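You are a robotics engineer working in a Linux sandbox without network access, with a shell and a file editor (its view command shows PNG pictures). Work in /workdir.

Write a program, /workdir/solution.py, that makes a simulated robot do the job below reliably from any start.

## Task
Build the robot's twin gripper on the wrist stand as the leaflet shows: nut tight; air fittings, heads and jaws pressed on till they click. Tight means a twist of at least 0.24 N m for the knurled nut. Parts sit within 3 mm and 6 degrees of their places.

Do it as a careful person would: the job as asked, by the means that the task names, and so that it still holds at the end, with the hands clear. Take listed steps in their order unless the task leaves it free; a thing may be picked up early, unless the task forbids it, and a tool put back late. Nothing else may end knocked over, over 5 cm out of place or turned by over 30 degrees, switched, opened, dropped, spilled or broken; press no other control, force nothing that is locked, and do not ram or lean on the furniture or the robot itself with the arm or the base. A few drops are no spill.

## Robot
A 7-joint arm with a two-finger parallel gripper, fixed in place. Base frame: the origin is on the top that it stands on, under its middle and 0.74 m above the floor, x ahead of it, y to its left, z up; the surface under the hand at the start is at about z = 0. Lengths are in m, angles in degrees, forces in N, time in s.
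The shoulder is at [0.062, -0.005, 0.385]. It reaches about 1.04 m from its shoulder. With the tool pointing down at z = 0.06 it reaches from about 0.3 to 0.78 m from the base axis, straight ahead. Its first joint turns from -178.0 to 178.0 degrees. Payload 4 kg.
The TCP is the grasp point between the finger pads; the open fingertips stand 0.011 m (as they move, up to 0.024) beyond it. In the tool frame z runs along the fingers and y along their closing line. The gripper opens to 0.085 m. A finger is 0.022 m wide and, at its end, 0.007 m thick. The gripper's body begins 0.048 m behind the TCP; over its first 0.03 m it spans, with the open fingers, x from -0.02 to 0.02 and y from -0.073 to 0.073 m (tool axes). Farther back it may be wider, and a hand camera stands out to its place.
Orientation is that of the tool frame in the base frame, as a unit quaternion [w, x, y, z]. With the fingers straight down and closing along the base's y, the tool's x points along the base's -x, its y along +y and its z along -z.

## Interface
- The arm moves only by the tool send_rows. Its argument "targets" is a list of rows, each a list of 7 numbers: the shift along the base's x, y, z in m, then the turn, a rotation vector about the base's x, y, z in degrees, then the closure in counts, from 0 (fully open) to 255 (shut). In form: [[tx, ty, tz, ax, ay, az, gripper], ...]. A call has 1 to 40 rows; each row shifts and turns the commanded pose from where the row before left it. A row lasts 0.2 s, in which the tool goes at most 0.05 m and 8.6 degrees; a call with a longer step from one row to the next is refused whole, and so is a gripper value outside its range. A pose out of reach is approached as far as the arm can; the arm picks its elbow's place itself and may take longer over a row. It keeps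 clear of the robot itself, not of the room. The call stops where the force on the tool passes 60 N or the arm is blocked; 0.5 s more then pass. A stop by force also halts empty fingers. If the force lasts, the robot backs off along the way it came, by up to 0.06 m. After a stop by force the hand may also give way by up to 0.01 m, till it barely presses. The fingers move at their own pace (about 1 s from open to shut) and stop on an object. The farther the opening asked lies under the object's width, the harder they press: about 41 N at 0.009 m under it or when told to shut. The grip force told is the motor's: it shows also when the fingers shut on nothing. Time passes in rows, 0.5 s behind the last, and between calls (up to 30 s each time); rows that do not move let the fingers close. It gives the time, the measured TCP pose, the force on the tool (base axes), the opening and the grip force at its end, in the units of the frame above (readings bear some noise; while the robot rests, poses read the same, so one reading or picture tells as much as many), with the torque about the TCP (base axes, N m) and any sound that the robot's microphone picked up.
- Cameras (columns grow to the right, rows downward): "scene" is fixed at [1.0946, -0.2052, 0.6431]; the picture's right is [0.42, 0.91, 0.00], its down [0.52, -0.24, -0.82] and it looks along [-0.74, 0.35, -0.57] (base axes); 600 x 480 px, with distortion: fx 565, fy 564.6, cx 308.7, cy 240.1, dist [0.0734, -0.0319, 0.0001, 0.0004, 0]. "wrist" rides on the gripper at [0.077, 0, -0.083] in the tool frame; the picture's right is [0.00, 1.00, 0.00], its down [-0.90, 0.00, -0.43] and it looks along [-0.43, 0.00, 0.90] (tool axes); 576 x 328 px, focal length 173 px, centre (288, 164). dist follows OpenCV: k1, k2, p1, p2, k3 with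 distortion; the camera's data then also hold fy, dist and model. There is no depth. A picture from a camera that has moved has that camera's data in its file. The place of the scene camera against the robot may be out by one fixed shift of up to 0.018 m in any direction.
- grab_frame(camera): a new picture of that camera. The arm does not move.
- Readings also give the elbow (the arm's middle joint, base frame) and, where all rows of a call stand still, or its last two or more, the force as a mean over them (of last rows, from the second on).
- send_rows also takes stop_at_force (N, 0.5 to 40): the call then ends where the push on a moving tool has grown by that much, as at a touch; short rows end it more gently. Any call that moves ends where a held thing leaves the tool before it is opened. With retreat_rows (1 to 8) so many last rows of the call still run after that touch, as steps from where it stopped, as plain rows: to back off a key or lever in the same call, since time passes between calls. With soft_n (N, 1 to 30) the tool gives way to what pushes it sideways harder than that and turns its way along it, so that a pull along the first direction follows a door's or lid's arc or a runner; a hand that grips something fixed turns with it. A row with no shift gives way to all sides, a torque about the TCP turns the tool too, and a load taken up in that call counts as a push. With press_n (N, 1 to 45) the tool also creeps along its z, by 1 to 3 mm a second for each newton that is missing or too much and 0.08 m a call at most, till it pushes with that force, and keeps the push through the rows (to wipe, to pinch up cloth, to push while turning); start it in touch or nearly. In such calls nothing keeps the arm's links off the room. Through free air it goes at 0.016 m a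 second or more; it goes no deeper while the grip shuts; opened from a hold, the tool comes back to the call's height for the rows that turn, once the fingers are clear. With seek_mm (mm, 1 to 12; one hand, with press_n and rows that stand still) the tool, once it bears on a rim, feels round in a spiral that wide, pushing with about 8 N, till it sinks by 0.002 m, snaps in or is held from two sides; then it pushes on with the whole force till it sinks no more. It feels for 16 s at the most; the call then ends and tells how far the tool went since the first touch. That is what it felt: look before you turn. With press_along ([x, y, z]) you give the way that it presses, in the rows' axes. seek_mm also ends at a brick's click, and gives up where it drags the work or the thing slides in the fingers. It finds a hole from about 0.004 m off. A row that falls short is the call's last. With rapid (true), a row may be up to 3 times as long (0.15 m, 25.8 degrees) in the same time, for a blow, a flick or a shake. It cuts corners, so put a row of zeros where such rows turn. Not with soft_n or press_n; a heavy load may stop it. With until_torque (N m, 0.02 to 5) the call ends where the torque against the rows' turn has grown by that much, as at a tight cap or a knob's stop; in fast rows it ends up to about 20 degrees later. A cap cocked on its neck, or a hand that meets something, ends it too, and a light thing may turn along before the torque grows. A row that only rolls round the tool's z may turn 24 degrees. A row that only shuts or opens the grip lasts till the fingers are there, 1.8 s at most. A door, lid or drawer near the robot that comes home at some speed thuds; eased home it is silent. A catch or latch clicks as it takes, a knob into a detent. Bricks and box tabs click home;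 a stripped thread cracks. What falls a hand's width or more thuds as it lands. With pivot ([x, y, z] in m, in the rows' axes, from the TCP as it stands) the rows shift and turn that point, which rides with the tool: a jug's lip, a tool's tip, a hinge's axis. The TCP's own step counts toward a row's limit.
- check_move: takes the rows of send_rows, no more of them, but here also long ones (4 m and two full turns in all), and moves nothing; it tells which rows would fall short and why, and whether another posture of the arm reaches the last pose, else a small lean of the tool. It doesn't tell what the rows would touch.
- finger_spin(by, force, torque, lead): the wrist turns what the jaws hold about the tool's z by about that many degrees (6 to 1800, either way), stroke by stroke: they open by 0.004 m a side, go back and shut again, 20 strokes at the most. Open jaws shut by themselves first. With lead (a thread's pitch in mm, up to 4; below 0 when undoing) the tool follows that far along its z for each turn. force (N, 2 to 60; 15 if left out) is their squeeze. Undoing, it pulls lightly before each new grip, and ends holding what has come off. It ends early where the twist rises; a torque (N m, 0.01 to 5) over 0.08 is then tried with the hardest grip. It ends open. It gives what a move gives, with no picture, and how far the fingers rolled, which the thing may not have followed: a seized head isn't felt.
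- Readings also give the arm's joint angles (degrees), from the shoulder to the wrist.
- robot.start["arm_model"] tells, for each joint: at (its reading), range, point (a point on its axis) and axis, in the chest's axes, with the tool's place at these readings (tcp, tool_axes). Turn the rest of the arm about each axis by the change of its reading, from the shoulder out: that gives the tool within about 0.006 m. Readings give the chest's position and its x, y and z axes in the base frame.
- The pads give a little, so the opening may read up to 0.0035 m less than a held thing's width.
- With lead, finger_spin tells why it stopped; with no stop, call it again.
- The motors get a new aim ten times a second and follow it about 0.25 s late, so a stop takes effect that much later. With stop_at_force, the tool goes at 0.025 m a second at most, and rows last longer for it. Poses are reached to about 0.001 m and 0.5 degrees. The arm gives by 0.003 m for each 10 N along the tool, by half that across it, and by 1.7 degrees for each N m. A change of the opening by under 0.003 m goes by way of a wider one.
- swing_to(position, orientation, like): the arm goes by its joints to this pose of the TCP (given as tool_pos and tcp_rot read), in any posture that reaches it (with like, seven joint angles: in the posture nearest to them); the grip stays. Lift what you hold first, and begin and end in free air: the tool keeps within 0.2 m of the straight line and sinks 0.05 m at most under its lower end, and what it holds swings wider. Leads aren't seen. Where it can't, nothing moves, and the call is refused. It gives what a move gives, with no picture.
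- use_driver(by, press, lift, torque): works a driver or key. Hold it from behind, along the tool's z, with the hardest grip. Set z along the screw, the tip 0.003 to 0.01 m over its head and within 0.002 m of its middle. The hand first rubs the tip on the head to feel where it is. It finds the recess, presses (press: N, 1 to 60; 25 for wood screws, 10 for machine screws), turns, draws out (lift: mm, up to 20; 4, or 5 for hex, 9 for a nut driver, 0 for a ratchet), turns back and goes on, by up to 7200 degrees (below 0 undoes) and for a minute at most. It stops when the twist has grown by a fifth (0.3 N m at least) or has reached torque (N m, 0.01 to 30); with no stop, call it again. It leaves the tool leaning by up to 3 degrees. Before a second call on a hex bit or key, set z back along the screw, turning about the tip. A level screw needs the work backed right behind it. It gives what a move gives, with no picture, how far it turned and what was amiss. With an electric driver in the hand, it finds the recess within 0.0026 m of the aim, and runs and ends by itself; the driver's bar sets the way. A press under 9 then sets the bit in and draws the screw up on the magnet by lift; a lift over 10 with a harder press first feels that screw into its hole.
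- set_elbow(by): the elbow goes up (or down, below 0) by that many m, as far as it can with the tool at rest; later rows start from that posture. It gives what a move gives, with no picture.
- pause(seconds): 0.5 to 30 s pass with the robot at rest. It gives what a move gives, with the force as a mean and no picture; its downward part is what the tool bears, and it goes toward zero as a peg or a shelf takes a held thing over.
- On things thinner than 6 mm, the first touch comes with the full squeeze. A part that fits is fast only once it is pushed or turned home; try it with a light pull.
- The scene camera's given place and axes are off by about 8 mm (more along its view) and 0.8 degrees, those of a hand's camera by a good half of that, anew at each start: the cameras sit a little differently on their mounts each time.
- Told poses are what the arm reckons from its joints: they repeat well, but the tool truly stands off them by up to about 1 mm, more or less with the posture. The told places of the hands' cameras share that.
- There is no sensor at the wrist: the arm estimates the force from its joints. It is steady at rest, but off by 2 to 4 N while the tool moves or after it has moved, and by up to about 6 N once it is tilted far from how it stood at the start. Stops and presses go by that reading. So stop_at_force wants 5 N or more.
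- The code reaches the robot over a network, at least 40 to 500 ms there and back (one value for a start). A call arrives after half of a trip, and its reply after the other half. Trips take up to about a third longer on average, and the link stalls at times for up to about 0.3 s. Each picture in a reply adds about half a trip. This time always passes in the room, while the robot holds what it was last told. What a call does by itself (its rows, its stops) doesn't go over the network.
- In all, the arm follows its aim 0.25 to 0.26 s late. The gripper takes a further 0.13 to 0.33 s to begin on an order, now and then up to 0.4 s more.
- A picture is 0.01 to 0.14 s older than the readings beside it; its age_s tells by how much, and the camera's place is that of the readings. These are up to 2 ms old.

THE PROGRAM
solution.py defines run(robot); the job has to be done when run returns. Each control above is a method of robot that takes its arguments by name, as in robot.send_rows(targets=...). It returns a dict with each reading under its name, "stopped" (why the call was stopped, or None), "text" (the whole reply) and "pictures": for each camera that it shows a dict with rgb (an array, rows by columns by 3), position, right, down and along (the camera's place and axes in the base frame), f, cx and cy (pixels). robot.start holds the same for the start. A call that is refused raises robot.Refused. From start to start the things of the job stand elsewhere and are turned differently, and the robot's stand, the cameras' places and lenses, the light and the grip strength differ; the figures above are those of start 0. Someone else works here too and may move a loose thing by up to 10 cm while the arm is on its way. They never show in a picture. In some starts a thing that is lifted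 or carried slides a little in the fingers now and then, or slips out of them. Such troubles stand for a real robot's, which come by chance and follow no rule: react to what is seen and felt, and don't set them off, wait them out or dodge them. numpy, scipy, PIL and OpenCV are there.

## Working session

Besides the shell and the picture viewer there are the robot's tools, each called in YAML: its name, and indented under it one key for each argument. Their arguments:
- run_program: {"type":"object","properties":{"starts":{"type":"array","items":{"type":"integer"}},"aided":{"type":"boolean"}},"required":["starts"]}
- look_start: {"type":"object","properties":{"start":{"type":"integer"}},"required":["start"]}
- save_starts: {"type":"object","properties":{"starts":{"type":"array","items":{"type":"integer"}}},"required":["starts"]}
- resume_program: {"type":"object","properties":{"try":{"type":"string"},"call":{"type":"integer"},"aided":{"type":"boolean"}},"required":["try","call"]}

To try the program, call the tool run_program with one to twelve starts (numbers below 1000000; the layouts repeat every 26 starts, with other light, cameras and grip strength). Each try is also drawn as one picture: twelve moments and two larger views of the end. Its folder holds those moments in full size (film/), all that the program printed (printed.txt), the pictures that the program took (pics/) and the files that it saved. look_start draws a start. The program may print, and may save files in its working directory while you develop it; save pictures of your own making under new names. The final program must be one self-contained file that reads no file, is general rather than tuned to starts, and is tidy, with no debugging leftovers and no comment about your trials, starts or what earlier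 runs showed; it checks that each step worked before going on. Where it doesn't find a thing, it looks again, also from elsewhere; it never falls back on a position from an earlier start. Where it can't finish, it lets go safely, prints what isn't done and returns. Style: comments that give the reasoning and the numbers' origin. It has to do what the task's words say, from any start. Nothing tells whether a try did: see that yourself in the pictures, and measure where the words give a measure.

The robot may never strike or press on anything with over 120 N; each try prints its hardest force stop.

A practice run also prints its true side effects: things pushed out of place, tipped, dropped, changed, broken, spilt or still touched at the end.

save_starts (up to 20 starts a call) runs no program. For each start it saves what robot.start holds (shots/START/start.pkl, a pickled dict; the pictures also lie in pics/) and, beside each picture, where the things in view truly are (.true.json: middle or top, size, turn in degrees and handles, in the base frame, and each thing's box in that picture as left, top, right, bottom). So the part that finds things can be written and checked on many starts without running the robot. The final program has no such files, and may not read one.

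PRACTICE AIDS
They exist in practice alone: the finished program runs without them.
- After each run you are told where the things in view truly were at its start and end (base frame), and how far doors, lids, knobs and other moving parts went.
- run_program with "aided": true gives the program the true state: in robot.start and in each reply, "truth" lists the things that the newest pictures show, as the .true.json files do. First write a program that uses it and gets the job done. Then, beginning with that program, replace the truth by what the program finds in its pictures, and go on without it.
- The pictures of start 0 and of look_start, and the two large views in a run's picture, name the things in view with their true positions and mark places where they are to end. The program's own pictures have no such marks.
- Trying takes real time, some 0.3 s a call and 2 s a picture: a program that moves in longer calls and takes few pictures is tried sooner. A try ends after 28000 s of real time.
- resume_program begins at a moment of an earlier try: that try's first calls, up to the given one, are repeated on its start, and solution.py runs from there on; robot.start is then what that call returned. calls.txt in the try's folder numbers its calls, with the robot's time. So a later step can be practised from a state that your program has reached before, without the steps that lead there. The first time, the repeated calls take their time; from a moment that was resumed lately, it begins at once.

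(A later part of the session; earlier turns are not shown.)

```bash
cd /workdir && cat src/60_room.py src/65_holds.py src/35_things.py
```

```text
# ------------------------------------------------------------------- paths

MARGIN = 0.02           # kept from all things on the way; the arm cuts corners by up to half that
SPIN_LIMIT = 155        # the last joint ends at about 175


@dataclass
class Body:
    """What moves with the tool: the hand at some opening, and perhaps a part in it."""
    opening: float
    load: Shape = None
    load_pose: np.ndarray = None        # in the tool frame

    @cached_property
    def cloud(self):
        points = hand(self.opening).cloud
        if self.load is None:
            return points
        return np.vstack([points, moved(self.load_pose, self.load.cloud[::7])])


class Room:
    """The free space as it is known now: points on all things, and a map of their heights."""
    CELL = 0.005

    def __init__(self, world, *but):
        self.wall, self.table = world.wall, world.table
        # The hand travels over any loose part (55 mm), even one that has been moved. But where
        # the whole table is known, a part is carried low, so that it can't fall far.
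        self.floors = 0.075, 0.065 if world.missing() else 0.03
        self.points = np.float32(np.vstack([moved(thing.pose, thing.kind.shape.cloud)
                                            for thing in world.known(*but)]))
        heights = np.zeros((round(2 * MAP_RANGE / self.CELL),) * 2, np.float32)
        np.maximum.at(heights, grid_cells(self.points, self.CELL), self.points[:, 2] + MARGIN)
        size = 2 * round(MARGIN / self.CELL) + 1
        self.heights = cv2.dilate(heights, cv2.getStructuringElement(cv2.MORPH_ELLIPSE,
                                                                     (size, size)))
        # The arm keeps its links clear of its own mount, but it doesn't know of the leaflet.
        card = moved(world.leaflet.pose, LEAFLET.shape.cloud)
        self.tall = card[card[:, 2] > 0.15][::9]

    def from_wall(self, points):
        return -(points @ self.wall[:3] + self.wall[3])

    def lift(self, pose, body):
        """How much higher the tool has to be to pass over everything here."""
        points = moved(pose, body.cloud)
        heights = self.heights[grid_cells(points, self.CELL)]
        return (np.maximum(heights, self.floors[body.load is not None]) - points[:, 2]).max()

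    def gap(self, pose, solid):
        """The least distance from a solid at this pose to any thing, up to MARGIN."""
        points = moved(np.float32(inverse(pose)), self.points)
        low, high = solid.corners.min(0) - MARGIN, solid.corners.max(0) + MARGIN
        for axis in (1, 0, 2):
            points = points[(points[:, axis] > low[axis]) & (points[:, axis] < high[axis])]
        return min(solid.gaps(points).min(initial=MARGIN),
                   self.from_wall(moved(pose, solid.corners)).min())

    def reaches(self, pose):
        """Whether the arm gets there with its links (46 mm in radius) clear of the room."""
        links = elbow_and_wrist(pose)
        if links is None:
            return False
        elbow, wrist = links
        # The elbow may be out by 0.1 m before it is raised again; behind the robot is its post.
        if (self.from_wall(elbow) < 0.15 or self.from_wall(wrist) < 0.08
                or abs(bearing(wrist - SHOULDER)) > 130):
            return False
        for a, b in ((SHOULDER, elbow), (elbow, wrist)):
            along = np.clip((self.tall - a) @ (b - a) / norm(b - a) ** 2, 0, 1)
            if norm(self.tall - a - along[:, None] * (b - a), axis=1).min() < 0.07:
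                return False
        return True

    def way_out(self, pose, body, least=0.002, directions=None):
        """Poses on a straight way from here into the open, and the hand's narrowest gap on it.

        The way is None where the hand would come nearer than `least` to anything, or the
        part in it nearer than it is at first.
        """
        back = -pose[:3, 2]
        if directions is None:
            directions = [back] if back[2] > 0.99 else [back, UP, back * [1, 1, 0.3]]
        loaded = body.load is not None
        leeway = min(self.gap(pose @ body.load_pose, body.load) - MM, least) if loaded else 0
        for direction in directions:
            way, narrowest = [], MARGIN
            for distance in np.arange(0, 0.35, 0.012):
                way.append(nudged(pose, direction / norm(direction) * distance))
                if not self.reaches(way[-1]):
                    break
                narrowest = min(narrowest, self.gap(way[-1], hand(body.opening)))
                if narrowest < least or (
                        loaded and self.gap(way[-1] @ body.load_pose, body.load) < leeway):
                    break
                if self.lift(way[-1], body) <= 0:
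                    return way, narrowest
        return None, 0

    def route(self, start, goal, body):
        """Poses between two stances in the open that arch over all things; None if none do."""
        # How far the hand's outermost points go for a change of 1 in each term of a stance.
        length = np.abs(goal - start) @ [0.012, 1, 1, 0.005, 0.005, 0.002]
        shares = np.linspace(0, 1, int(length / MARGIN) + 8)
        best = None
        for bow in (0, -0.08, 0.08, -0.16, 0.16):
            stances = start + shares[:, None] * (goal - start)
            stances[:, 1] += bow * np.sin(np.pi * shares)
            lifts = np.array([max(self.lift(pose_of(stance), body), 0) for stance in stances])
            # Once up it stays up till the last thing is passed, and it climbs a step early.
            lifts = np.maximum.reduce([lifts, np.r_[lifts[1:], 0], np.r_[0, lifts[:-1]]])
            needed = stances[:, 2] + lifts
            stances[:, 2] = np.minimum(np.maximum.accumulate(needed),
                                       np.maximum.accumulate(needed[::-1])[::-1])
            poses = [pose_of(stance) for stance in stances]
            cost = lifts.max() + abs(bow) / 2
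            if body.load is not None:
                # A part is kept well over the table.
                inland = inside(self.table, np.array(poses)[:, :3, 3])
                cost += 5 * max(min(inland[0], inland[-1], 0.15) - inland.min(), 0)
            if (best is None or cost < best[0]) and all(
                    self.reaches(pose) and self.from_wall(moved(pose, body.cloud)).min() > 0.01
                    for pose in poses[1:-1]):
                best = cost, poses + [pose_of(goal)]
                if cost < 0.12:
                    break

    def free_spots(self, table, stand):
        """Points of the table in easy reach with room to put a part down, the best first."""
        points = table_grid(table, 0.02)
        reach = norm(points[:, :2] - SHOULDER[:2], axis=1)
        points = points[(reach > 0.34) & (reach < 0.66) & (inside(table, points) > 0.05)]
        room = cv2.distanceTransform(np.uint8(self.heights == 0), cv2.DIST_L2, 5) * self.CELL
        # The finished gripper will stand over the table this far from the stand's middle.
        beyond = np.abs(moved(inverse(stand), points)[:, :2]) - (0.15, 0.07)
        room = np.minimum.reduce([room[grid_cells(points, self.CELL)], inside(table, points),
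                                  norm(np.maximum(beyond, 0), axis=1)])
        merit = (np.minimum(room, 0.09) - norm(points - stand[:3, 3], axis=1) / 25
                 - np.maximum(norm(points[:, :2] - SHOULDER[:2], axis=1) - 0.58, 0) / 3)
        spots = []
        for point in points[np.argsort(-merit)]:
            if len(spots) < 4 and all(norm(point - spot) > 0.06 for spot in spots):
                spots.append(point)
        return spots


# ------------------------------------------------------------------ grasps

LOOK_OFF = 0.06         # the last look at a part is taken from this far before the grasp
RELEASE = 0.006         # how much wider than a part the fingers open to let it go
STEEPEST = 62           # lean of the tool; beyond it the palm or the camera meets the table


@dataclass
class Hold:
    """A way to have a part in the hand."""
    grip: Grip
    frame: np.ndarray       # the grip's frame in the part's: it closes along y
    tool: np.ndarray        # the tool's pose in the grip's frame
    cost: float

    def body(self, kind, opening=None):
        return Body(opening or self.grip.width * MM, kind.shape, inverse(self.frame @ self.tool))


def lean_of(pose):
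    return angle_of(-pose[2, 2])


@lru_cache(maxsize=None)
def place_pads(grip, tilt, floors):
    """The best few poses of the tool in the grip's frame, each with how poorly it holds.

    The tool leans by `tilt` about the closing line. Each floor (a, b, c) keeps the
    fingertips to a x + b z > c, in mm.
    """
    axes = turn("y", tilt) @ POINTING_DOWN
    across, along = axes[::2, 0], axes[::2, 2]
    tips = np.stack(np.meshgrid(np.arange(-30.0, 31), np.arange(-30.0, 60, 0.5)), -1)
    tips = tips.reshape(-1, 2)
    spare = np.min([tips @ floor[:2] - 11 * abs(across @ floor[:2]) - floor[2]
                    for floor in floors], axis=0)
    tips, spare = tips[spare >= 0], spare[spare >= 0]
    heights = np.arange(grip.low + 0.5, grip.high)
    sideways, depth = ((tips @ axis)[:, None] - heights * axis[1] for axis in (across, along))
    # A pad is 22 mm wide. Its rim counts less, as the aim may be 2 mm out, and so does its
    # root, where a load makes the fingers curl. This gives how many mm of the axis it covers.
    cover = (np.clip((11 - np.abs(sideways)) / 4, 0, 1) * np.clip(depth / 3, 0, 1)
             * np.clip((28 - depth) / 8, 0, 1)).sum(1)
    merit = (cover - np.abs(sideways.mean(1)) / 20 + np.minimum(spare, 4) / 3) * (cover > 3)
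    result = []
    while len(result) < 5 and merit.max(initial=0) > 0:
        best = merit.argmax()
        result.append((shift(tips[best, 0] * MM, 0, tips[best, 1] * MM) @ axes
                       @ shift(z=-fingertip(grip.width * MM)), 8 / cover[best] + len(result)))
        merit[norm(tips - tips[best], axis=1) < 6] = 0
    return result


def resting(kind, frame, pitch):
    """The pose of a grip's frame, pitched about its y, when the part rests on the table."""
    pose = turn("y", pitch)
    return shift(z=-moved(pose @ inverse(frame), kind.shape.corners)[:, 2].min()) @ pose


def holds_for(part, grip, pitch, seat):
    """The holds by which a part can be taken where it is and set down, the easiest first.

    It is to be set down with the grip's frame pitched by `pitch`, on its seat or the table.
    """
    kind, result = part.kind, []
    ground = max(moved(part.pose, kind.shape.corners)[:, 2].min(), 0)
    tilts = np.arange(-180, 180, 5)
    pointing = np.array([(turn("y", tilt) @ POINTING_DOWN)[:3, 2] for tilt in tilts])
    for twin in kind.twins(reversed_too=True):
        frame = twin @ grip.frame
        here, there = shift(z=-ground) @ part.pose @ frame, resting(kind, frame, pitch)
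        # On a closing line steeper than 35 degrees, one finger would have to go under it.
        if abs(here[2, 1]) > 0.57 or (grip.frame[2, 2] < 0.5 and here[2, 2] < 0.8):
            continue
        floors = [(0, 1, max(kind.sunk + 2, grip.free_below) if seat else grip.free_below)]
        for pose in (here, there):
            low = 1.5 - pose[2, 3] / MM + abs(pose[2, 1]) * (grip.width / 2 + 15)
            floors.append((round(pose[2, 0], 2), round(pose[2, 2], 2), round(low, 1)))
        leans = angle_of(-pointing @ np.transpose([here[2, :3], there[2, :3]]))
        for tilt, lean in zip(tilts, leans):
            if lean.max() <= STEEPEST and not (seat and lean[1] > 40):
                # The push on the seat asks more of a grip, and of a leaning tool, than the table.
                cost = grip.cost * (1 + seat) + ((lean / (40, 20 if seat else 40)) ** 2).sum()
                result += [Hold(grip, frame, tool, cost + poor)
                           for tool, poor in place_pads(grip, int(tilt), tuple(floors))]
    return sorted(result, key=lambda hold: hold.cost)


def pose_cost(room, pose, body, wanted_gap, directions=None):
    """How awkward a tool pose is, and the way out of it; infinite where it can't be had."""
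    spin = abs(stance_of(pose)[5])
    if spin > SPIN_LIMIT or pose[2, 2] > 0 or moved(pose, hand(body.opening).corners)[:, 2].min() < MM:
        return np.inf, None
    way, gap = room.way_out(pose, body, wanted_gap / 3, directions)
    if way is None:
        return np.inf, None
    span = norm(elbow_and_wrist(pose)[1] - SHOULDER)
    strain = max(span - 0.70, 0.29 - span, 0) / 0.02
    return 4 * max(1 - gap / wanted_gap, 0) + (spin / SPIN_LIMIT) ** 4 + strain, way


def best_release(room, kind, hold, goals, spin):
    """The cost and the pose of the best of these poses for a held part, coming from a spin."""
    body = hold.body(kind, hold.grip.width * MM + RELEASE)
    tools = [goal @ hold.frame @ hold.tool for goal, _ in goals]
    costs = [extra + abs(stance_of(tool)[5] - spin) / 200 for tool, (_, extra) in zip(tools, goals)]
    best = np.inf, None
    for index in np.argsort(costs):
        if costs[index] >= best[0]:
            break
        cost = costs[index] + pose_cost(room, tools[index], body, 0.003, [UP])[0]
        if cost < best[0]:
            best = cost, goals[index][0]
    return best


def table_goals(room, world, kind, frame, pitch):
    """Poses, each with a cost, for a part put down on a free spot with its grip so pitched."""
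    rest = resting(kind, frame, pitch) @ inverse(frame)
    rest[:2, 3] -= moved(rest, kind.shape.middle)[:2]
    goals = [(shift(*spot) @ turn("z", yaw) @ rest, rank / 2)
             for rank, spot in enumerate(room.free_spots(world.table, world.stand.pose))
             for yaw in range(0, 360, 20)]
    return [goal for goal in goals if room.gap(goal[0], kind.shape) > 0.012]


def seat_goals(world, part):
    return [(world.seat_of(part) @ twin, 0) for twin in part.kind.twins(reversed_too=True)]


@dataclass
class Plan:
    cost: float
    hold: Hold = None               # None if there is no way
    opening: float = None           # on the way in
    way_in: np.ndarray = None       # from the part back to where the hand comes from
    pitch: float = None             # how the grip's frame is to be pitched at the end
    to_seat: bool = None


def ends_for(part, aside):
    """What may be done with a part in one go, the best first: (detour, grip, pitch).

    A detour by the table costs 6, and as much again for each that must follow it.
    """
    kind, ends = part.kind, []
    for grip, pitch in itertools.product(kind.grips, (0, 90, -90, 180)):
        upright = round((turn("y", pitch) @ inverse(grip.frame))[2, 2])
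        if upright == 1 and not aside:
            ends.append((0, grip, pitch))
        if pitch == 0 or (grip.frame[2, 2] > 0.5 and SIDE in kind.falls):
            ends.append((12 - 6 * upright, grip, pitch))
    return sorted(ends, key=lambda end: end[0] + end[1].cost)


def plan_grasp(world, part, spin, aside=False, limit=np.inf):
    """The best way to take a part: straight to its seat, or else first to a better place.

    With `aside` it is only to be put on a free spot. Ways that cost over `limit` aren't sought.
    """
    kind, best = part.kind, Plan(limit)
    with_it, without = Room(world), Room(world, part)
    for detour, grip, pitch in ends_for(part, aside):
        releases = {}
        for hold in holds_for(part, grip, pitch, not detour) if detour < best.cost else ():
            pose = part.pose @ hold.frame @ hold.tool
            cost = detour + hold.cost + abs(stance_of(pose)[5] - spin) / 400 + sum(
                4 for tried in part.tries if norm(step_between(tried, pose)[1]) < 20)
            # All twins of a hold end alike, so the release is worked out once for them.
            key = hold.tool.round(4).tobytes()
            if cost + releases.get(key, 0) >= best.cost:
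                continue
            # The fingers come in 8 mm from the part on either side, or 4 mm in a tight spot.
            options = []
            for spare, wanted_gap, extra in ((0.016, 0.006, 0), (0.008, 0.005, 1)):
                opening = min(grip.width * MM + spare, FULL_OPENING)
                awkward, way = pose_cost(with_it, pose, Body(opening), wanted_gap)
                options.append((cost + awkward + extra, opening, way))
                if awkward < 2:
                    break
            cost, opening, way = min(options, key=lambda option: option[0])
            if cost >= best.cost:
                continue
            if key not in releases:
                goals = (table_goals(without, world, kind, hold.frame, pitch) if detour
                         else seat_goals(world, part))
                releases[key] = best_release(without, kind, hold, goals, 0)[0]
            if cost + releases[key] < best.cost and without.way_out(pose, hold.body(kind))[0]:
                back = (way[-1] - way[0])[:3, 3] / norm((way[-1] - way[0])[:3, 3])
                eye = (nudged(pose, back * LOOK_OFF) @ CAMERA_MOUNT)[:3, 3]
                cost += releases[key] + 2 * world.hides(part, eye)
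                if cost < best.cost:
                    best = Plan(cost, hold, opening, back, pitch, not detour)
    return best


def hemmed_in(world, spin):
    """The loose parts near the stand that would be awkward to take once the assembly grows."""
    future, result = world.imagined(), []
    for part, double in zip(world.parts, future.parts):
        if (part.pose is not None and not part.seated and part.base is not STAND
                and norm(part.middle - world.stand.middle) < 0.32
                and plan_grasp(future, double, spin, limit=8).hold is None):
            result.append(part)
        double.pose = world.seat_of(part)
    return result


def place_for(world, part, hold, pitch, spin):
    """Where to put a held part down, such that it can be taken further from there."""
    room, future = Room(world, part), world.imagined()
    double = future.parts[world.parts.index(part)]
    goals, options = table_goals(room, world, part.kind, hold.frame, pitch), []
    while len(options) < 6:
        cost, double.pose = best_release(room, part.kind, hold, goals, spin)
        if double.pose is None:
            break
        # A free spot leaves room for any upright part, but a lying one needs a leaning hand.
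        upright = part.kind.is_upright(double.pose)
        further = 0 if upright else plan_grasp(future, double, 0, limit=25).cost
        options.append((cost + further, double.pose))
        if further < 14:
            break
        goals = [goal for goal in goals if goal[0][:3, 2] @ double.pose[:3, 2] < 0.8]
    return min(options, key=lambda option: option[0], default=(0, None))[1]


# ------------------------------------------------------------------ things

@dataclass(eq=False)
class Grip:
    """A way to hold a part. In the grip's own frame the pads close along y, on the z axis."""
    frame: np.ndarray       # in the part's frame
    width: float            # in mm, like the heights
    low: float              # the stretch of the axis that the pads can bear on
    high: float
    cost: float = 0         # how much worse than the best way it holds
    free_below: float = -99     # the fingers stay above this height, where the part is wider


def end_grips(length, reach, rolls=(0,)):
    """Grips by the two ends. They can't stand a fallen part up, but get it out of a corner."""
    return tuple(Grip(shift(z=length / 2 * MM) @ turn("z", roll) @ turn("x", side),
                      length, -reach, reach) for side in (90, -90) for roll in rolls)


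@dataclass(eq=False)
class Kind:
    name: str
    shape: Shape
    period: int                 # it looks the same after this turn; 15 stands for round
    grips: tuple = ()
    falls: tuple = ()           # (axis, degrees) of the other ways it can come to lie
    reversible: bool = False    # whether it is the same upside down
    clicks: bool = False
    paired: bool = False        # two go on loose and are then pressed home together
    sunk: float = 0             # mm: how much of it the fingers must leave free at its seat
    lead_in: float = 0          # mm: how far above its seat it first meets the assembly
    top: float = 0              # mm: the height at which the fingertips can press on it
    straddle: float = 0         # mm: their opening for that, to span a stud, a rail or a pair
    askew: float = 0            # their turn for that, from closing across the bar

    def lying(self, attitude):
        """Its pose when turned so and touching the table, with its middle over 0."""
        x, y, _ = moved(attitude, self.shape.middle)
        return shift(-x, -y, -moved(attitude, self.shape.corners)[:, 2].min()) @ attitude

    def rests(self):
        """The ways it can rest on the table, upright first."""
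        return [self.lying(turn(axis, degrees)) for axis, degrees in (("x", 0),) + self.falls]

    def attitudes(self):
        """All the ways it can be tipped, some 20 degrees apart."""
        result = []
        for tilt in range(0, 91 if self.reversible else 181, 18):
            count = np.ceil(np.sin(np.radians(tilt)) * self.period / 22.5 + 0.01)
            result += [self.lying(turn("y", tilt) @ turn("z", roll))
                       for roll in np.arange(count) * self.period / count]
        return result

    @property
    def end_for_end(self):
        return shift(z=2 * self.shape.middle[2]) @ turn("y", 180)

    def is_upright(self, pose):
        return (abs(pose[2, 2]) if self.reversible else pose[2, 2]) > 0.5

    def lies_flat(self, pose):
        return np.abs(pose[2, :3]).max() > 0.9999 and moved(pose, self.shape.corners)[:, 2].min() < MM

    def rolled_level(self, pose):
        """For a round kind, the same pose with its y level."""
        return pose @ turn("z", bearing(pose[2]) * (self.period == 15))

    def mistakable(self, pose):
        """A pose, and others that differ from it in their edges more than in their colours."""
        result = [pose]
        if self.period == 180 and self.shape.radius < 0.03:
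            result += [pose @ turn("z", degrees) for degrees in (45, 90, 135)
                       if abs(pose[2, 2]) > 0.9]
        if abs(pose[2, 2]) < 0.9 and not self.reversible:
            result.append(pose @ self.end_for_end)
        return result

    def twins(self, reversed_too=False):
        """The motions that map it onto itself."""
        turns = [turn("z", degrees) for degrees in range(0, 360, self.period)]
        if reversed_too and self.reversible:
            turns += [self.end_for_end @ one for one in turns]
        return turns


@dataclass(eq=False)
class Thing:
    kind: Kind
    pose: np.ndarray = None     # None while it isn't known
    base: Kind = None           # what it goes onto
    seat: np.ndarray = None     # where it belongs, in the stand's frame
    seated: bool = False
    done: bool = False          # seated, fast and checked
    attempts: int = 0
    last_seen: np.ndarray = None
    tries: list = field(default_factory=list)       # tool poses from which a grasp failed

    @property
    def middle(self):
        return moved(self.pose, self.kind.shape.middle)


SIDE, END, OVER = ("y", 90), ("x", 90), ("y", 180)
ALONG_X, ALONG_Y = turn("z", -90), np.eye(4)        # the closing line, in the part's frame
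LEAFLET = Kind("leaflet", leaflet_shape(), 360)
STAND = Kind("wrist stand", stand_shape(), 180)
HOLDER = Kind("dowel holder", holder_shape(), 180)
MOUNT = Kind("robot's mount", mount_shape(), 360)
THICK_DOWEL, THIN_DOWEL = (
    Kind(name, dowel_shape(width / 2), 15,
         (Grip(ALONG_Y, width, 1.5, 30.5), end_grips(32, width / 2 - 1)[0]), (SIDE,),
         reversible=True, sunk=13, lead_in=13, top=32)
    for name, width in (("thick dowel", 16), ("thin dowel", 12)))
BAR = Kind("carrier bar", bar_shape(), 360,
           tuple(Grip(shift(offset * MM) @ turn("z", side), 44, 0, 12, abs(offset) / 15)
                 for side in (0, 180) for offset in (0, 20, -20, 40, -40, 70, -70, 105, -105)),
           (("x", 180),), lead_in=36, top=12, straddle=18)
WASHER = Kind("thick washer", washer_shape(), 15, (Grip(ALONG_Y, 30, 0, 10), end_grips(10, 14)[0]),
              (SIDE,), reversible=True, lead_in=24, top=10, straddle=18)
NUT = Kind("knurled nut", nut_shape(), 15, (Grip(ALONG_Y, 35.5, 9, 22), *end_grips(22, 10)),
           (SIDE, OVER), sunk=6, lead_in=5, top=22, straddle=18)
# The fingers close on a fitting's cap or on its hexagon, which is 15 to 18 mm across.
FITTING = Kind("air fitting", fitting_shape(), 15,
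               (Grip(ALONG_Y, 16.5, 22, 37), *end_grips(37, 3)), (SIDE, OVER),
               clicks=True, sunk=11, lead_in=10, top=37)
BLUE_HEAD, ORANGE_HEAD = (
    Kind(colour + " gripper head", head_shape(colour), 180,
         (Grip(ALONG_X, 42, 4, 31), Grip(ALONG_Y, 64.3, 45, 54, cost=8, free_below=45.5)),
         (SIDE, END, OVER), clicks=True, sunk=16, lead_in=9, top=32, straddle=31, askew=90)
    for colour in ("blue", "orange"))
# The jaws stand out beyond the bar's sides, so a push on just one levers their head's catch open.
BLACK_JAW, WHITE_JAW = (
    Kind(colour + " vee jaw", jaw_shape(colour), 180,
         (Grip(ALONG_X, 28, 12, 43), Grip(ALONG_Y, 18, 2, 18, cost=1),
          *(Grip(shift(x * MM), 18, 2, 43, cost=3) for x in (-12, 12)), *end_grips(44, 8, (0, 90))),
         (END, SIDE, OVER), clicks=True, paired=True, lead_in=11, top=44, straddle=49)
    for colour in ("black", "white"))

# The leaflet's steps: each part, what it goes onto, and its seat in the stand's frame (mm, from
# the shapes and from where the parts come to rest). The nut's is where it meets the thread.
STEPS = [(kind, base, shift(x * MM, y * MM, z * MM)) for kind, base, x, y, z in (
    (THICK_DOWEL, STAND, -31, 0, 47), (THIN_DOWEL, STAND, 31, 0, 47), (BAR, STAND, 0, 0, 60),
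    (WASHER, BAR, 0, 0, 72), (NUT, BAR, 0, 0, 91),
    (FITTING, BAR, -113, 0, 62), (FITTING, BAR, 113, 0, 62),
    (BLUE_HEAD, BAR, -69, 0, 72), (ORANGE_HEAD, BAR, 69, 0, 72),
    (BLACK_JAW, BLUE_HEAD, -69, -28, 116), (BLACK_JAW, BLUE_HEAD, -69, 28, 116),
    (WHITE_JAW, ORANGE_HEAD, 69, -28, 116), (WHITE_JAW, ORANGE_HEAD, 69, 28, 116))]
NUT_TRAVEL = 0.009      # six turns of its thread take it down onto the washer
NUT_PITCH = 1.5         # mm
NUT_TORQUE = 0.3        # N m: a quarter over what the task asks
```

```bash
cd /workdir && cat src/50_world.py
```

```text
# ------------------------------------------------------------------- world

MAP_RANGE = 1.3         # maps of the table go this far from the robot


def inside(polygon, points):
    """How far the points lie inside a convex outline, given by its sides' equations."""
    return -(points[..., :2] @ polygon[:, :2].T + polygon[:, 2]).max(-1)


def table_points(bare, focal, centre, pose):
    """Where the bare table of a picture lies, as far out as the arm can get."""
    solid = cv2.erode(bare.astype(np.uint8), np.ones((9, 9), np.uint8))
    rows, columns = np.nonzero(solid[::4, ::4])
    rays = np.column_stack([(4 * np.column_stack([columns, rows]) - centre) / focal,
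                            np.ones(len(rows))]) @ pose[:3, :3].T
    rays = rays[rays[:, 2] < -0.3 * norm(rays, axis=1)]
    points = (pose[:3, 3] - rays * pose[2, 3] / rays[:, 2:])[:, :2]
    return points[norm(points, axis=1) < MAP_RANGE]


def table_grid(table, step):
    """Points of the table's top within the arm's reach, a step apart."""
    marks = np.arange(-1.1, 1.1, step)
    points = np.stack(np.meshgrid(marks, marks, [0.0]), -1).reshape(-1, 3)
    points = points[norm(points[:, :2] - SHOULDER[:2], axis=1) < 1.04]
    return points[inside(table, points) > 0]


def grid_cells(points, size):
    """Row and column of points in a map of the table with cells of this size."""
    index = np.clip(np.rint((points[..., :2] + MAP_RANGE) / size), 0, 2 * MAP_RANGE / size - 1)
    return tuple(np.moveaxis(index.astype(int), -1, 0))


def ground_map(things, ceiling):
    """How high these things stand, in cells of 2 mm, without what begins above a ceiling."""
    heights = np.zeros((round(MAP_RANGE / MM),) * 2, np.float32)
    pieces = [moved(thing.pose, hull.points) for thing in things for hull in thing.kind.shape.hulls]
    for corners in sorted(pieces, key=lambda corners: corners[:, 2].max()):
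        if corners[:, 2].min() < ceiling:
            outline = np.int32(np.column_stack(grid_cells(corners, 2 * MM)[::-1]))
            cv2.fillConvexPoly(heights, cv2.convexHull(outline), corners[:, 2].max())
    return heights


def strangers(evidence, points):
    """Those of the points just above which the pictures show something not yet known."""
    found = np.zeros(len(points), bool)
    # Of a dowel only the top differs from the table, so two heights are tried.
    for height in (0.010, 0.031):
        raised, votes, total = points + [0, 0, height], 0, 1e-9
        for one in evidence:
            where, seen = one.locate(raised)
            weight = seen / ((raised - one.view.pose[:3, 3]) ** 2).sum(1) ** 2
            votes, total = votes + weight * one.foreign[where], total + weight
        found |= votes / total > 0.55
    return points[found]


def guesses(kind, attitudes, seeds, evidence, ground=None, samples=60):
    """Poses of a kind over the seeds, one for each place, in the order that its colours suit.

    It is tried at any yaw in each of the attitudes: on the table, or else let down onto a
    map of the ground, and then free to tip as well. At first only a few samples of its
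    surface are compared.
    """
    shape, free = kind.shape, float(ground is not None)
    sizes = np.sort(np.ptp(shape.corners, axis=0))
    step = np.clip(sizes[1] / 4, 0.003, 0.025)
    swing = np.clip(np.degrees(step / sizes[2]) * 3, 18 * free, 30)
    seeds = seeds[np.unique(np.rint(seeds[:, :2] / step), axis=0, return_index=True)[1]]

    def ranked(poses, count, keep):
        scores = np.concatenate([match_colours(shape, batch, evidence, count)[0]
                                 for batch in np.array_split(poses, len(poses) // 2000 + 1)])
        return poses[np.argsort(-scores)[:np.clip((scores > 5).sum(), 1, keep)]]

    def spread(attitude):
        period = kind.period if abs(attitude[2, 2]) > 0.99 else 360
        for yaw in np.arange(0, period, swing):
            poses = np.tile(turn("z", yaw) @ attitude, (len(seeds), 1, 1))
            poses[:, :2, 3] += seeds[:, :2]
            if free:
                points = moved(turn("z", yaw) @ attitude, shape.skin[::len(shape.skin) // 100])
                under = ground[grid_cells(points + seeds[:, None], 2 * MM)]
                poses[:, 2, 3] += np.maximum((under - points[:, 2]).max(1), 0)
            yield poses

    poses = np.vstack([ranked(np.vstack(list(spread(attitude))), samples, 2000 // len(attitudes))
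                       for attitude in attitudes])
    poses = ranked(poses, 3 * samples, 2000)
    random = np.random.default_rng(0)
    while len(poses):
        # Each guess is bettered by trying small motions at random, on a shrinking scale.
        best = poses[0]
        for scale in (1, 0.7, 0.5, 0.3, 0.2, 0.1):
            motions = random.normal(0, scale, (50, 6)) * [1, 1, free, free, free, 1]
            middle = moved(best, shape.middle)
            trials = [twist(middle + motion[:3] * step, motion[3:] * swing) @ shift(*-middle) @ best
                      for motion in motions]
            best = ranked(np.array([best] + trials), 5 * samples, 1)[0]
        yield best
        apart = norm(((poses - poses[0]) @ np.append(shape.middle, 1))[:, :3], axis=1)
        unlike = np.abs(poses[:, :3, 2] @ poses[0, :3, 2]) < 0.8
        poses = poses[(apart > max(shape.radius, 0.03)) | (unlike & bool(free))]


class World:
    """What is known of the table and the things on it, and the pictures it rests on."""

    def __init__(self):
        self.camera = Camera()
        self.views = []
        self.table_corners, self.table = np.zeros((0, 2)), None
        self.wall = None
        self.leaflet, self.stand, self.holder = Thing(LEAFLET), Thing(STAND), Thing(HOLDER)
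        self.parts = [Thing(kind, None, base, seat) for kind, base, seat in STEPS]
        self.mount = Thing(MOUNT, np.eye(4))
        self.things = [self.mount, self.leaflet, self.stand, self.holder, *self.parts]

    def imagined(self):
        """A copy in which things can be moved about."""
        world = copy.copy(self)
        world.things = [copy.copy(thing) for thing in self.things]
        world.parts = world.things[-len(self.parts):]
        return world

    def known(self, *but):
        return [thing for thing in self.things if thing.pose is not None and thing not in but]

    def missing(self):
        return [thing for thing in self.things if thing.pose is None]

    def seat_of(self, part):
        return self.stand.pose @ part.seat

    def base_of(self, part):
        return next(thing for thing in self.things if thing.kind is part.base)

    def is_next(self, part):
        """Whether all the steps before this part's are done."""
        return all(other.done for other in self.parts[:self.parts.index(part)])

    def hides(self, part, eye):
        """Whether anything is between a part and the eye."""
        return any(other.kind.shape.hides(moved(inverse(other.pose), part.middle[None]),
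                                          moved(inverse(other.pose), eye))[0]
                   for other in self.known(part))

    def forget(self, thing):
        """The thing isn't where it was, and the pictures so far would mislead."""
        thing.last_seen, thing.pose = thing.middle, None
        thing.seated = thing.done = False
        self.views = []

    def widen_table(self, points):
        points = np.vstack([self.table_corners, points])
        if len(points) > 3:
            hull = ConvexHull(points)
            self.table_corners, self.table = points[hull.vertices], hull.equations

    def add_view(self, view):
        """Takes a view in; a loose thing that it shows to be gone is forgotten."""
        self.widen_table(table_points(view.bare, view.focal, view.centre, view.pose))

        def contradicts(evidence):
            agreement, judged, facing = match_colours(thing.kind.shape, thing.pose[None],
                                                      [evidence], 200)[:, 0]
            return judged > max(60, facing / 2) and agreement < 0

        # The first test is quick, but takes no account of what may hide the thing.
        rough = self.evidence(view, *self.things)
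        for thing in (self.holder, *self.parts):
            if (thing.pose is not None and not thing.seated and contradicts(rough)
                    and contradicts(self.evidence(view, thing))):
                self.forget(thing)
        self.views = self.views[-23:] + [view]

    def evidence(self, view, *but):
        return Evidence(view, Solid([prism(self.table_corners / MM, -1, 0)]), self.known(*but))

    def sightings(self, thing, views, place):
        """The thing in these views, for fit_edges; `place` turns unknowns into its pose."""
        others = [(other.kind.shape, other.pose) for other in self.known(thing)]
        return [Sighting(view, thing.kind.shape,
                         lambda x, back=inverse(view.pose): back @ place(x), others)
                for view in views]

    def refit(self, thing, pose, views, reaches, doubt=0.004, free=False):
        """The pose moved to fit the edges, and the share that fits. Unless free, it stays level."""
        middle = moved(pose, thing.kind.shape.middle)
        swing = np.degrees(doubt / thing.kind.shape.radius)
        spread = np.repeat([doubt, swing], 3)
        axes = np.eye(6) if free else np.eye(6)[[0, 1, 5]]

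        def place(x):
            return twist(middle + x @ axes[:, :3], x @ axes[:, 3:]) @ shift(*-middle) @ pose

        unknowns, share = fit_edges(self.sightings(thing, views, place), axes @ spread, reaches)
        return place(unknowns), share

    def recognise(self, things, fallen=False):
        """Looks for these things on the table in the pictures at hand, upright unless fallen."""
        seeds, found = table_grid(self.table, 0.003), {}
        while wanted := {thing.kind: thing for thing in things[::-1] if thing.pose is None}:
            evidence = [self.evidence(view) for view in self.views[-9:]]
            seeds = strangers(evidence, seeds)
            if not len(seeds):
                return
            # Guesses are kept from round to round, but all are made anew before giving up.
            if not any(score > 0 for score, _ in found.values()):
                found = {}
            for kind in wanted.keys() - found.keys():
                poses = [pose for rest in kind.rests()[:None if fallen else 1]
                         for pose in itertools.islice(guesses(kind, [rest], seeds, evidence), 3)]
                poses = [other for pose in poses for other in kind.mistakable(pose)]
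                found[kind] = self.best_of(wanted[kind], poses, evidence)
            # What explains the most pixels goes first: a small shape can hide in a big thing.
            best = wanted[max(found, key=lambda kind: found[kind][0])]
            score, pose = found.pop(best.kind)
            if score <= 0:
                return
            best.pose = pose
            found = {kind: (score, pose) for kind, (score, pose) in found.items()
                     if norm(moved(pose, kind.shape.middle) - best.middle)
                     > kind.shape.radius + best.kind.shape.radius + 0.02}

    def recognise_tumbled(self, part, place):
        """Looks around a place for a part that may have fallen onto or against other things."""
        kind = part.kind
        self.recognise([part] + self.missing(), fallen=True)
        flat, part.pose = part.pose, None
        views = sorted(self.views, key=lambda view: norm(view.pose[:3, 3] - place))[:4]
        evidence = [self.evidence(view) for view in views]
        poses = [nudged(self.seat_of(part), UP * height * MM)
                 for height in range(0, kind.lead_in + 1, 5)]
        things = self.known(self.mount, self.leaflet)
        # It may lie beneath the stand's disc and the bar, which begin 42 mm up, or on top.
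        for ceiling, lowest in ((0.04, 0), (1, 0.04)):
            ground = ground_map(things, ceiling)
            away = cv2.distanceTransform(np.uint8(ground <= lowest), cv2.DIST_L2, 3) * 2 * MM
            seeds = table_grid(self.table, 0.003)
            cells = grid_cells(seeds, 2 * MM)
            seeds[:, 2] = ground[cells]
            seeds = strangers(evidence, seeds[(away[cells] < kind.shape.radius)
                                              & (norm((seeds - place)[:, :2], axis=1) < 0.2)])
            if len(seeds):
                poses += [other for pose in itertools.islice(
                    guesses(kind, kind.attitudes(), seeds, evidence, ground), 6)
                          for other in kind.mistakable(pose)]
        score, pose = self.best_of(part, poses, evidence, free=True)
        # A pose that is free to tip always fits a little better.
        if flat is not None and self.best_of(part, [flat], evidence)[0] >= 0.85 * score:
            part.pose = flat
        elif score > 0:
            part.pose = kind.rolled_level(pose)

    def oddest_place(self, but):
        """Where the most is seen that isn't accounted for, away from these places; or None."""
        points = strangers([self.evidence(view) for view in self.views],
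                           table_grid(self.table, 0.005))
        points = points[cdist(points, np.reshape(but, (-1, 3)) * [1, 1, 0]).min(1, initial=1) > 0.08]
        return points[(cdist(points, points) < 0.015).sum(1).argmax()] if len(points) else None

    def best_of(self, thing, poses, evidence, free=False, least_share=0.6):
        """Fits guesses to the edges. Returns the best one's score, 0 if none holds, and pose."""
        return max((self.judge(thing, pose, evidence, free, least_share) for pose in poses),
                   key=lambda verdict: verdict[0])

    def judge(self, thing, pose, evidence, free, least_share):
        shape = thing.kind.shape
        sums = np.array([match_colours(shape, pose[None], [one], 300)[:, 0] for one in evidence])
        if sums[:, 0].sum() < max(0.1 * sums[:, 1].sum(), 5):
            return 0, pose
        best = [evidence[i] for i in np.argsort(-sums[:, 1])[:4 if free else 2] if sums[i, 1] > 0]
        pose, share = self.refit(thing, pose, [one.view for one in best],
                                 (6, 4, 3, 2, 1.5) if free else (4, 2.5, 1.5), free=free)
        agreement, judged, _ = match_colours(shape, pose[None], evidence, 600)[:, 0]
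        in_sight = (sums[:, 1] / sums[:, 2]).max()
        spill = spill_over(shape, pose, best)
        DEBUG(thing, pose, agreement, judged, share, in_sight, spill, self.overlap(thing, pose))
        # Right guesses meet over 0.7 of their edges and wrong ones about half. The two biggest
        # things are found before the camera is calibrated, when it is a few pixels off.
        if thing in (self.leaflet, self.stand):
            good = agreement > max(0.5 * judged, 2500) and share > 0.15 and spill < 0.4
        else:
            good = (agreement > max(0.25 * judged, 15) and share - spill / 2 > least_share
                    and in_sight > 0.25 and self.overlap(thing, pose) < 3 * MM)
        return agreement * share * good, pose

    def overlap(self, thing, pose):
        """How deep a thing would be in the table or in others; over its seat it has room."""
        shape = thing.kind.shape
        points = moved(pose, shape.skin[::3])
        if thing.seat is not None and norm((pose - self.seat_of(thing))[:2, 3]) < 0.005:
            return 0
        return -min([points[:, 2].min()]
                    + [other.kind.shape.gaps(moved(inverse(other.pose), points)).min()
                       for other in self.known(thing, self.mount, self.leaflet)
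                       if norm(other.middle - points[0]) < other.kind.shape.radius + 2 * shape.radius])

    def confirm(self, part, view):
        """Fits a part anew in a close view; failing that, looks for it all over the view."""
        if part.pose is not None:
            # One view tells where a part is on the table, but not how it leans on something.
            free = not part.kind.lies_flat(part.pose)
            views = self.views[-4:] if free else [view]
            evidence = [self.evidence(one, part) for one in views]
            _, judged, facing = match_colours(part.kind.shape, part.pose[None], evidence[-1:], 300)
            if judged < 0.3 * facing:
                return      # it is hidden from here, so the grasp has to tell
            rough = self.refit(part, part.pose, views, (7, 4), free=free)[0]
            # Where it is expected, it needn't show as many edges as it takes to find it.
            score, pose = self.best_of(part, [part.pose, rough], evidence, free, least_share=0.4)
            if score > 0:
                part.pose = pose
                return
            self.forget(part)
            self.views = [view]
        self.recognise([part])

    def calibrate(self, views, reaches):
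        """Fits the camera's place on the tool, and the stand's on the table, to its edges."""
        mount, pose = self.camera.mount, self.stand.pose

        def results(x):
            return mount @ twist(x[:3], x[3:6]), pose @ shift(x[6], x[7]) @ turn("z", x[8])

        def place(x, view):
            new_mount, new_pose = results(x)
            return inverse(view.tool @ new_mount) @ new_pose

        sightings = [Sighting(view, STAND.shape, partial(place, view=view), []) for view in views]
        # The task gives the camera's error as a good half of 8 mm and 0.8 degrees.
        unknowns, share = fit_edges(sightings, [0.005] * 3 + [0.5] * 3 + [0.008, 0.008, 2], reaches)
        self.camera.mount, self.stand.pose = results(unknowns)
        return share

    def refit_best(self, thing, motions, views, reaches, doubt=0.004):
        """Refits a thing from several poses, and keeps the one that the edges bear out best."""
        thing.pose = max((self.refit(thing, thing.pose @ motion, views, reaches, doubt)
                          for motion in motions), key=lambda fit: fit[1])[0]

    def orient_stand(self, views):
        """Settles the stand's turn: its foot is nearly square, and its two holes nearly alike."""
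        self.refit_best(self.stand, [turn("z", degrees) for degrees in range(0, 180, 10)],
                        views, (6, 3, 1.5))
        self.refit_best(self.stand, STAND.twins(), views, (1.5, 1.5))

    def find_leaflet(self):
        """Only its foot shows against the table, so its middle is sought well around that."""
        evidence = [self.evidence(view, self.leaflet) for view in self.views[-9:]]
        seeds = strangers(evidence, table_grid(self.table, 0.02))
        around = np.array(list(itertools.product((-0.08, 0, 0.08), (-0.08, 0, 0.08), (0,))))
        if len(seeds):
            poses = guesses(LEAFLET, LEAFLET.rests(), (seeds[:, None] + around).reshape(-1, 3),
                            evidence, samples=200)
            poses = [self.refit(self.leaflet, pose, self.views, (12, 8), doubt=0.02)[0]
                     for pose in itertools.islice(poses, 3)]
            score, pose = self.best_of(self.leaflet, poses, evidence)
            if score > 0:
                self.leaflet.pose = pose
                self.place_wall()

    def place_wall(self):
        """The leaflet stands with its back to the wall, a good 20 mm from it."""
        # Its ends look much like the wall, so its colours leave it free to slide along.
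        self.refit_best(self.leaflet, [shift(x) for x in np.linspace(-0.15, 0.15, 11)],
                        self.views, (12, 8, 4, 2), doubt=0.02)
        normal = self.leaflet.pose[:3, 1]
        self.wall = np.append(normal, -normal @ moved(self.leaflet.pose, np.array([0, 0.116, 0])))

    def clarity(self, view, points, hidden=True):
        """How likely a view is to give away a part at each of the points.

        The thin dowel is sure to be recognised from 0.3 m, and hardly from 0.6 m.
        """
        if hidden:
            seen = self.evidence(view).locate(points)[1]
        else:
            # The fingers reach up to about six tenths of the picture's height.
            pixels = view.pixels(moved(inverse(view.pose), points))
            seen = ((pixels > 0) & (pixels < view.size * (1, 0.6))).all(1)
        return seen * np.interp(norm(points - view.pose[:3, 3], axis=1), (0.3, 0.7), (0.9, 0))

    def unexplored(self, things):
        """Points just above the table, and how much a look at each may help to find things."""
        points, interest = table_grid(self.table, 0.02), 0
        for thing in things:
            away = 0 if thing.last_seen is None else norm((points - thing.last_seen)[:, :2], axis=1)
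            interest = interest + 0.02 + np.exp(-(away / 0.12) ** 2) * np.ones(len(points))
        # Something that shows but isn't recognised yet is worth a closer look.
        evidence = [self.evidence(view) for view in self.views[-9:]]
        unknown = strangers(evidence, table_grid(self.table, 0.005))
        interest[cdist(points, unknown).min(1, initial=1) < 0.015] *= 4
        points[:, 2] = 0.015
        for view in self.views:
            interest *= 1 - self.clarity(view, points)
        return points, interest


def DEBUG(*a): pass
```

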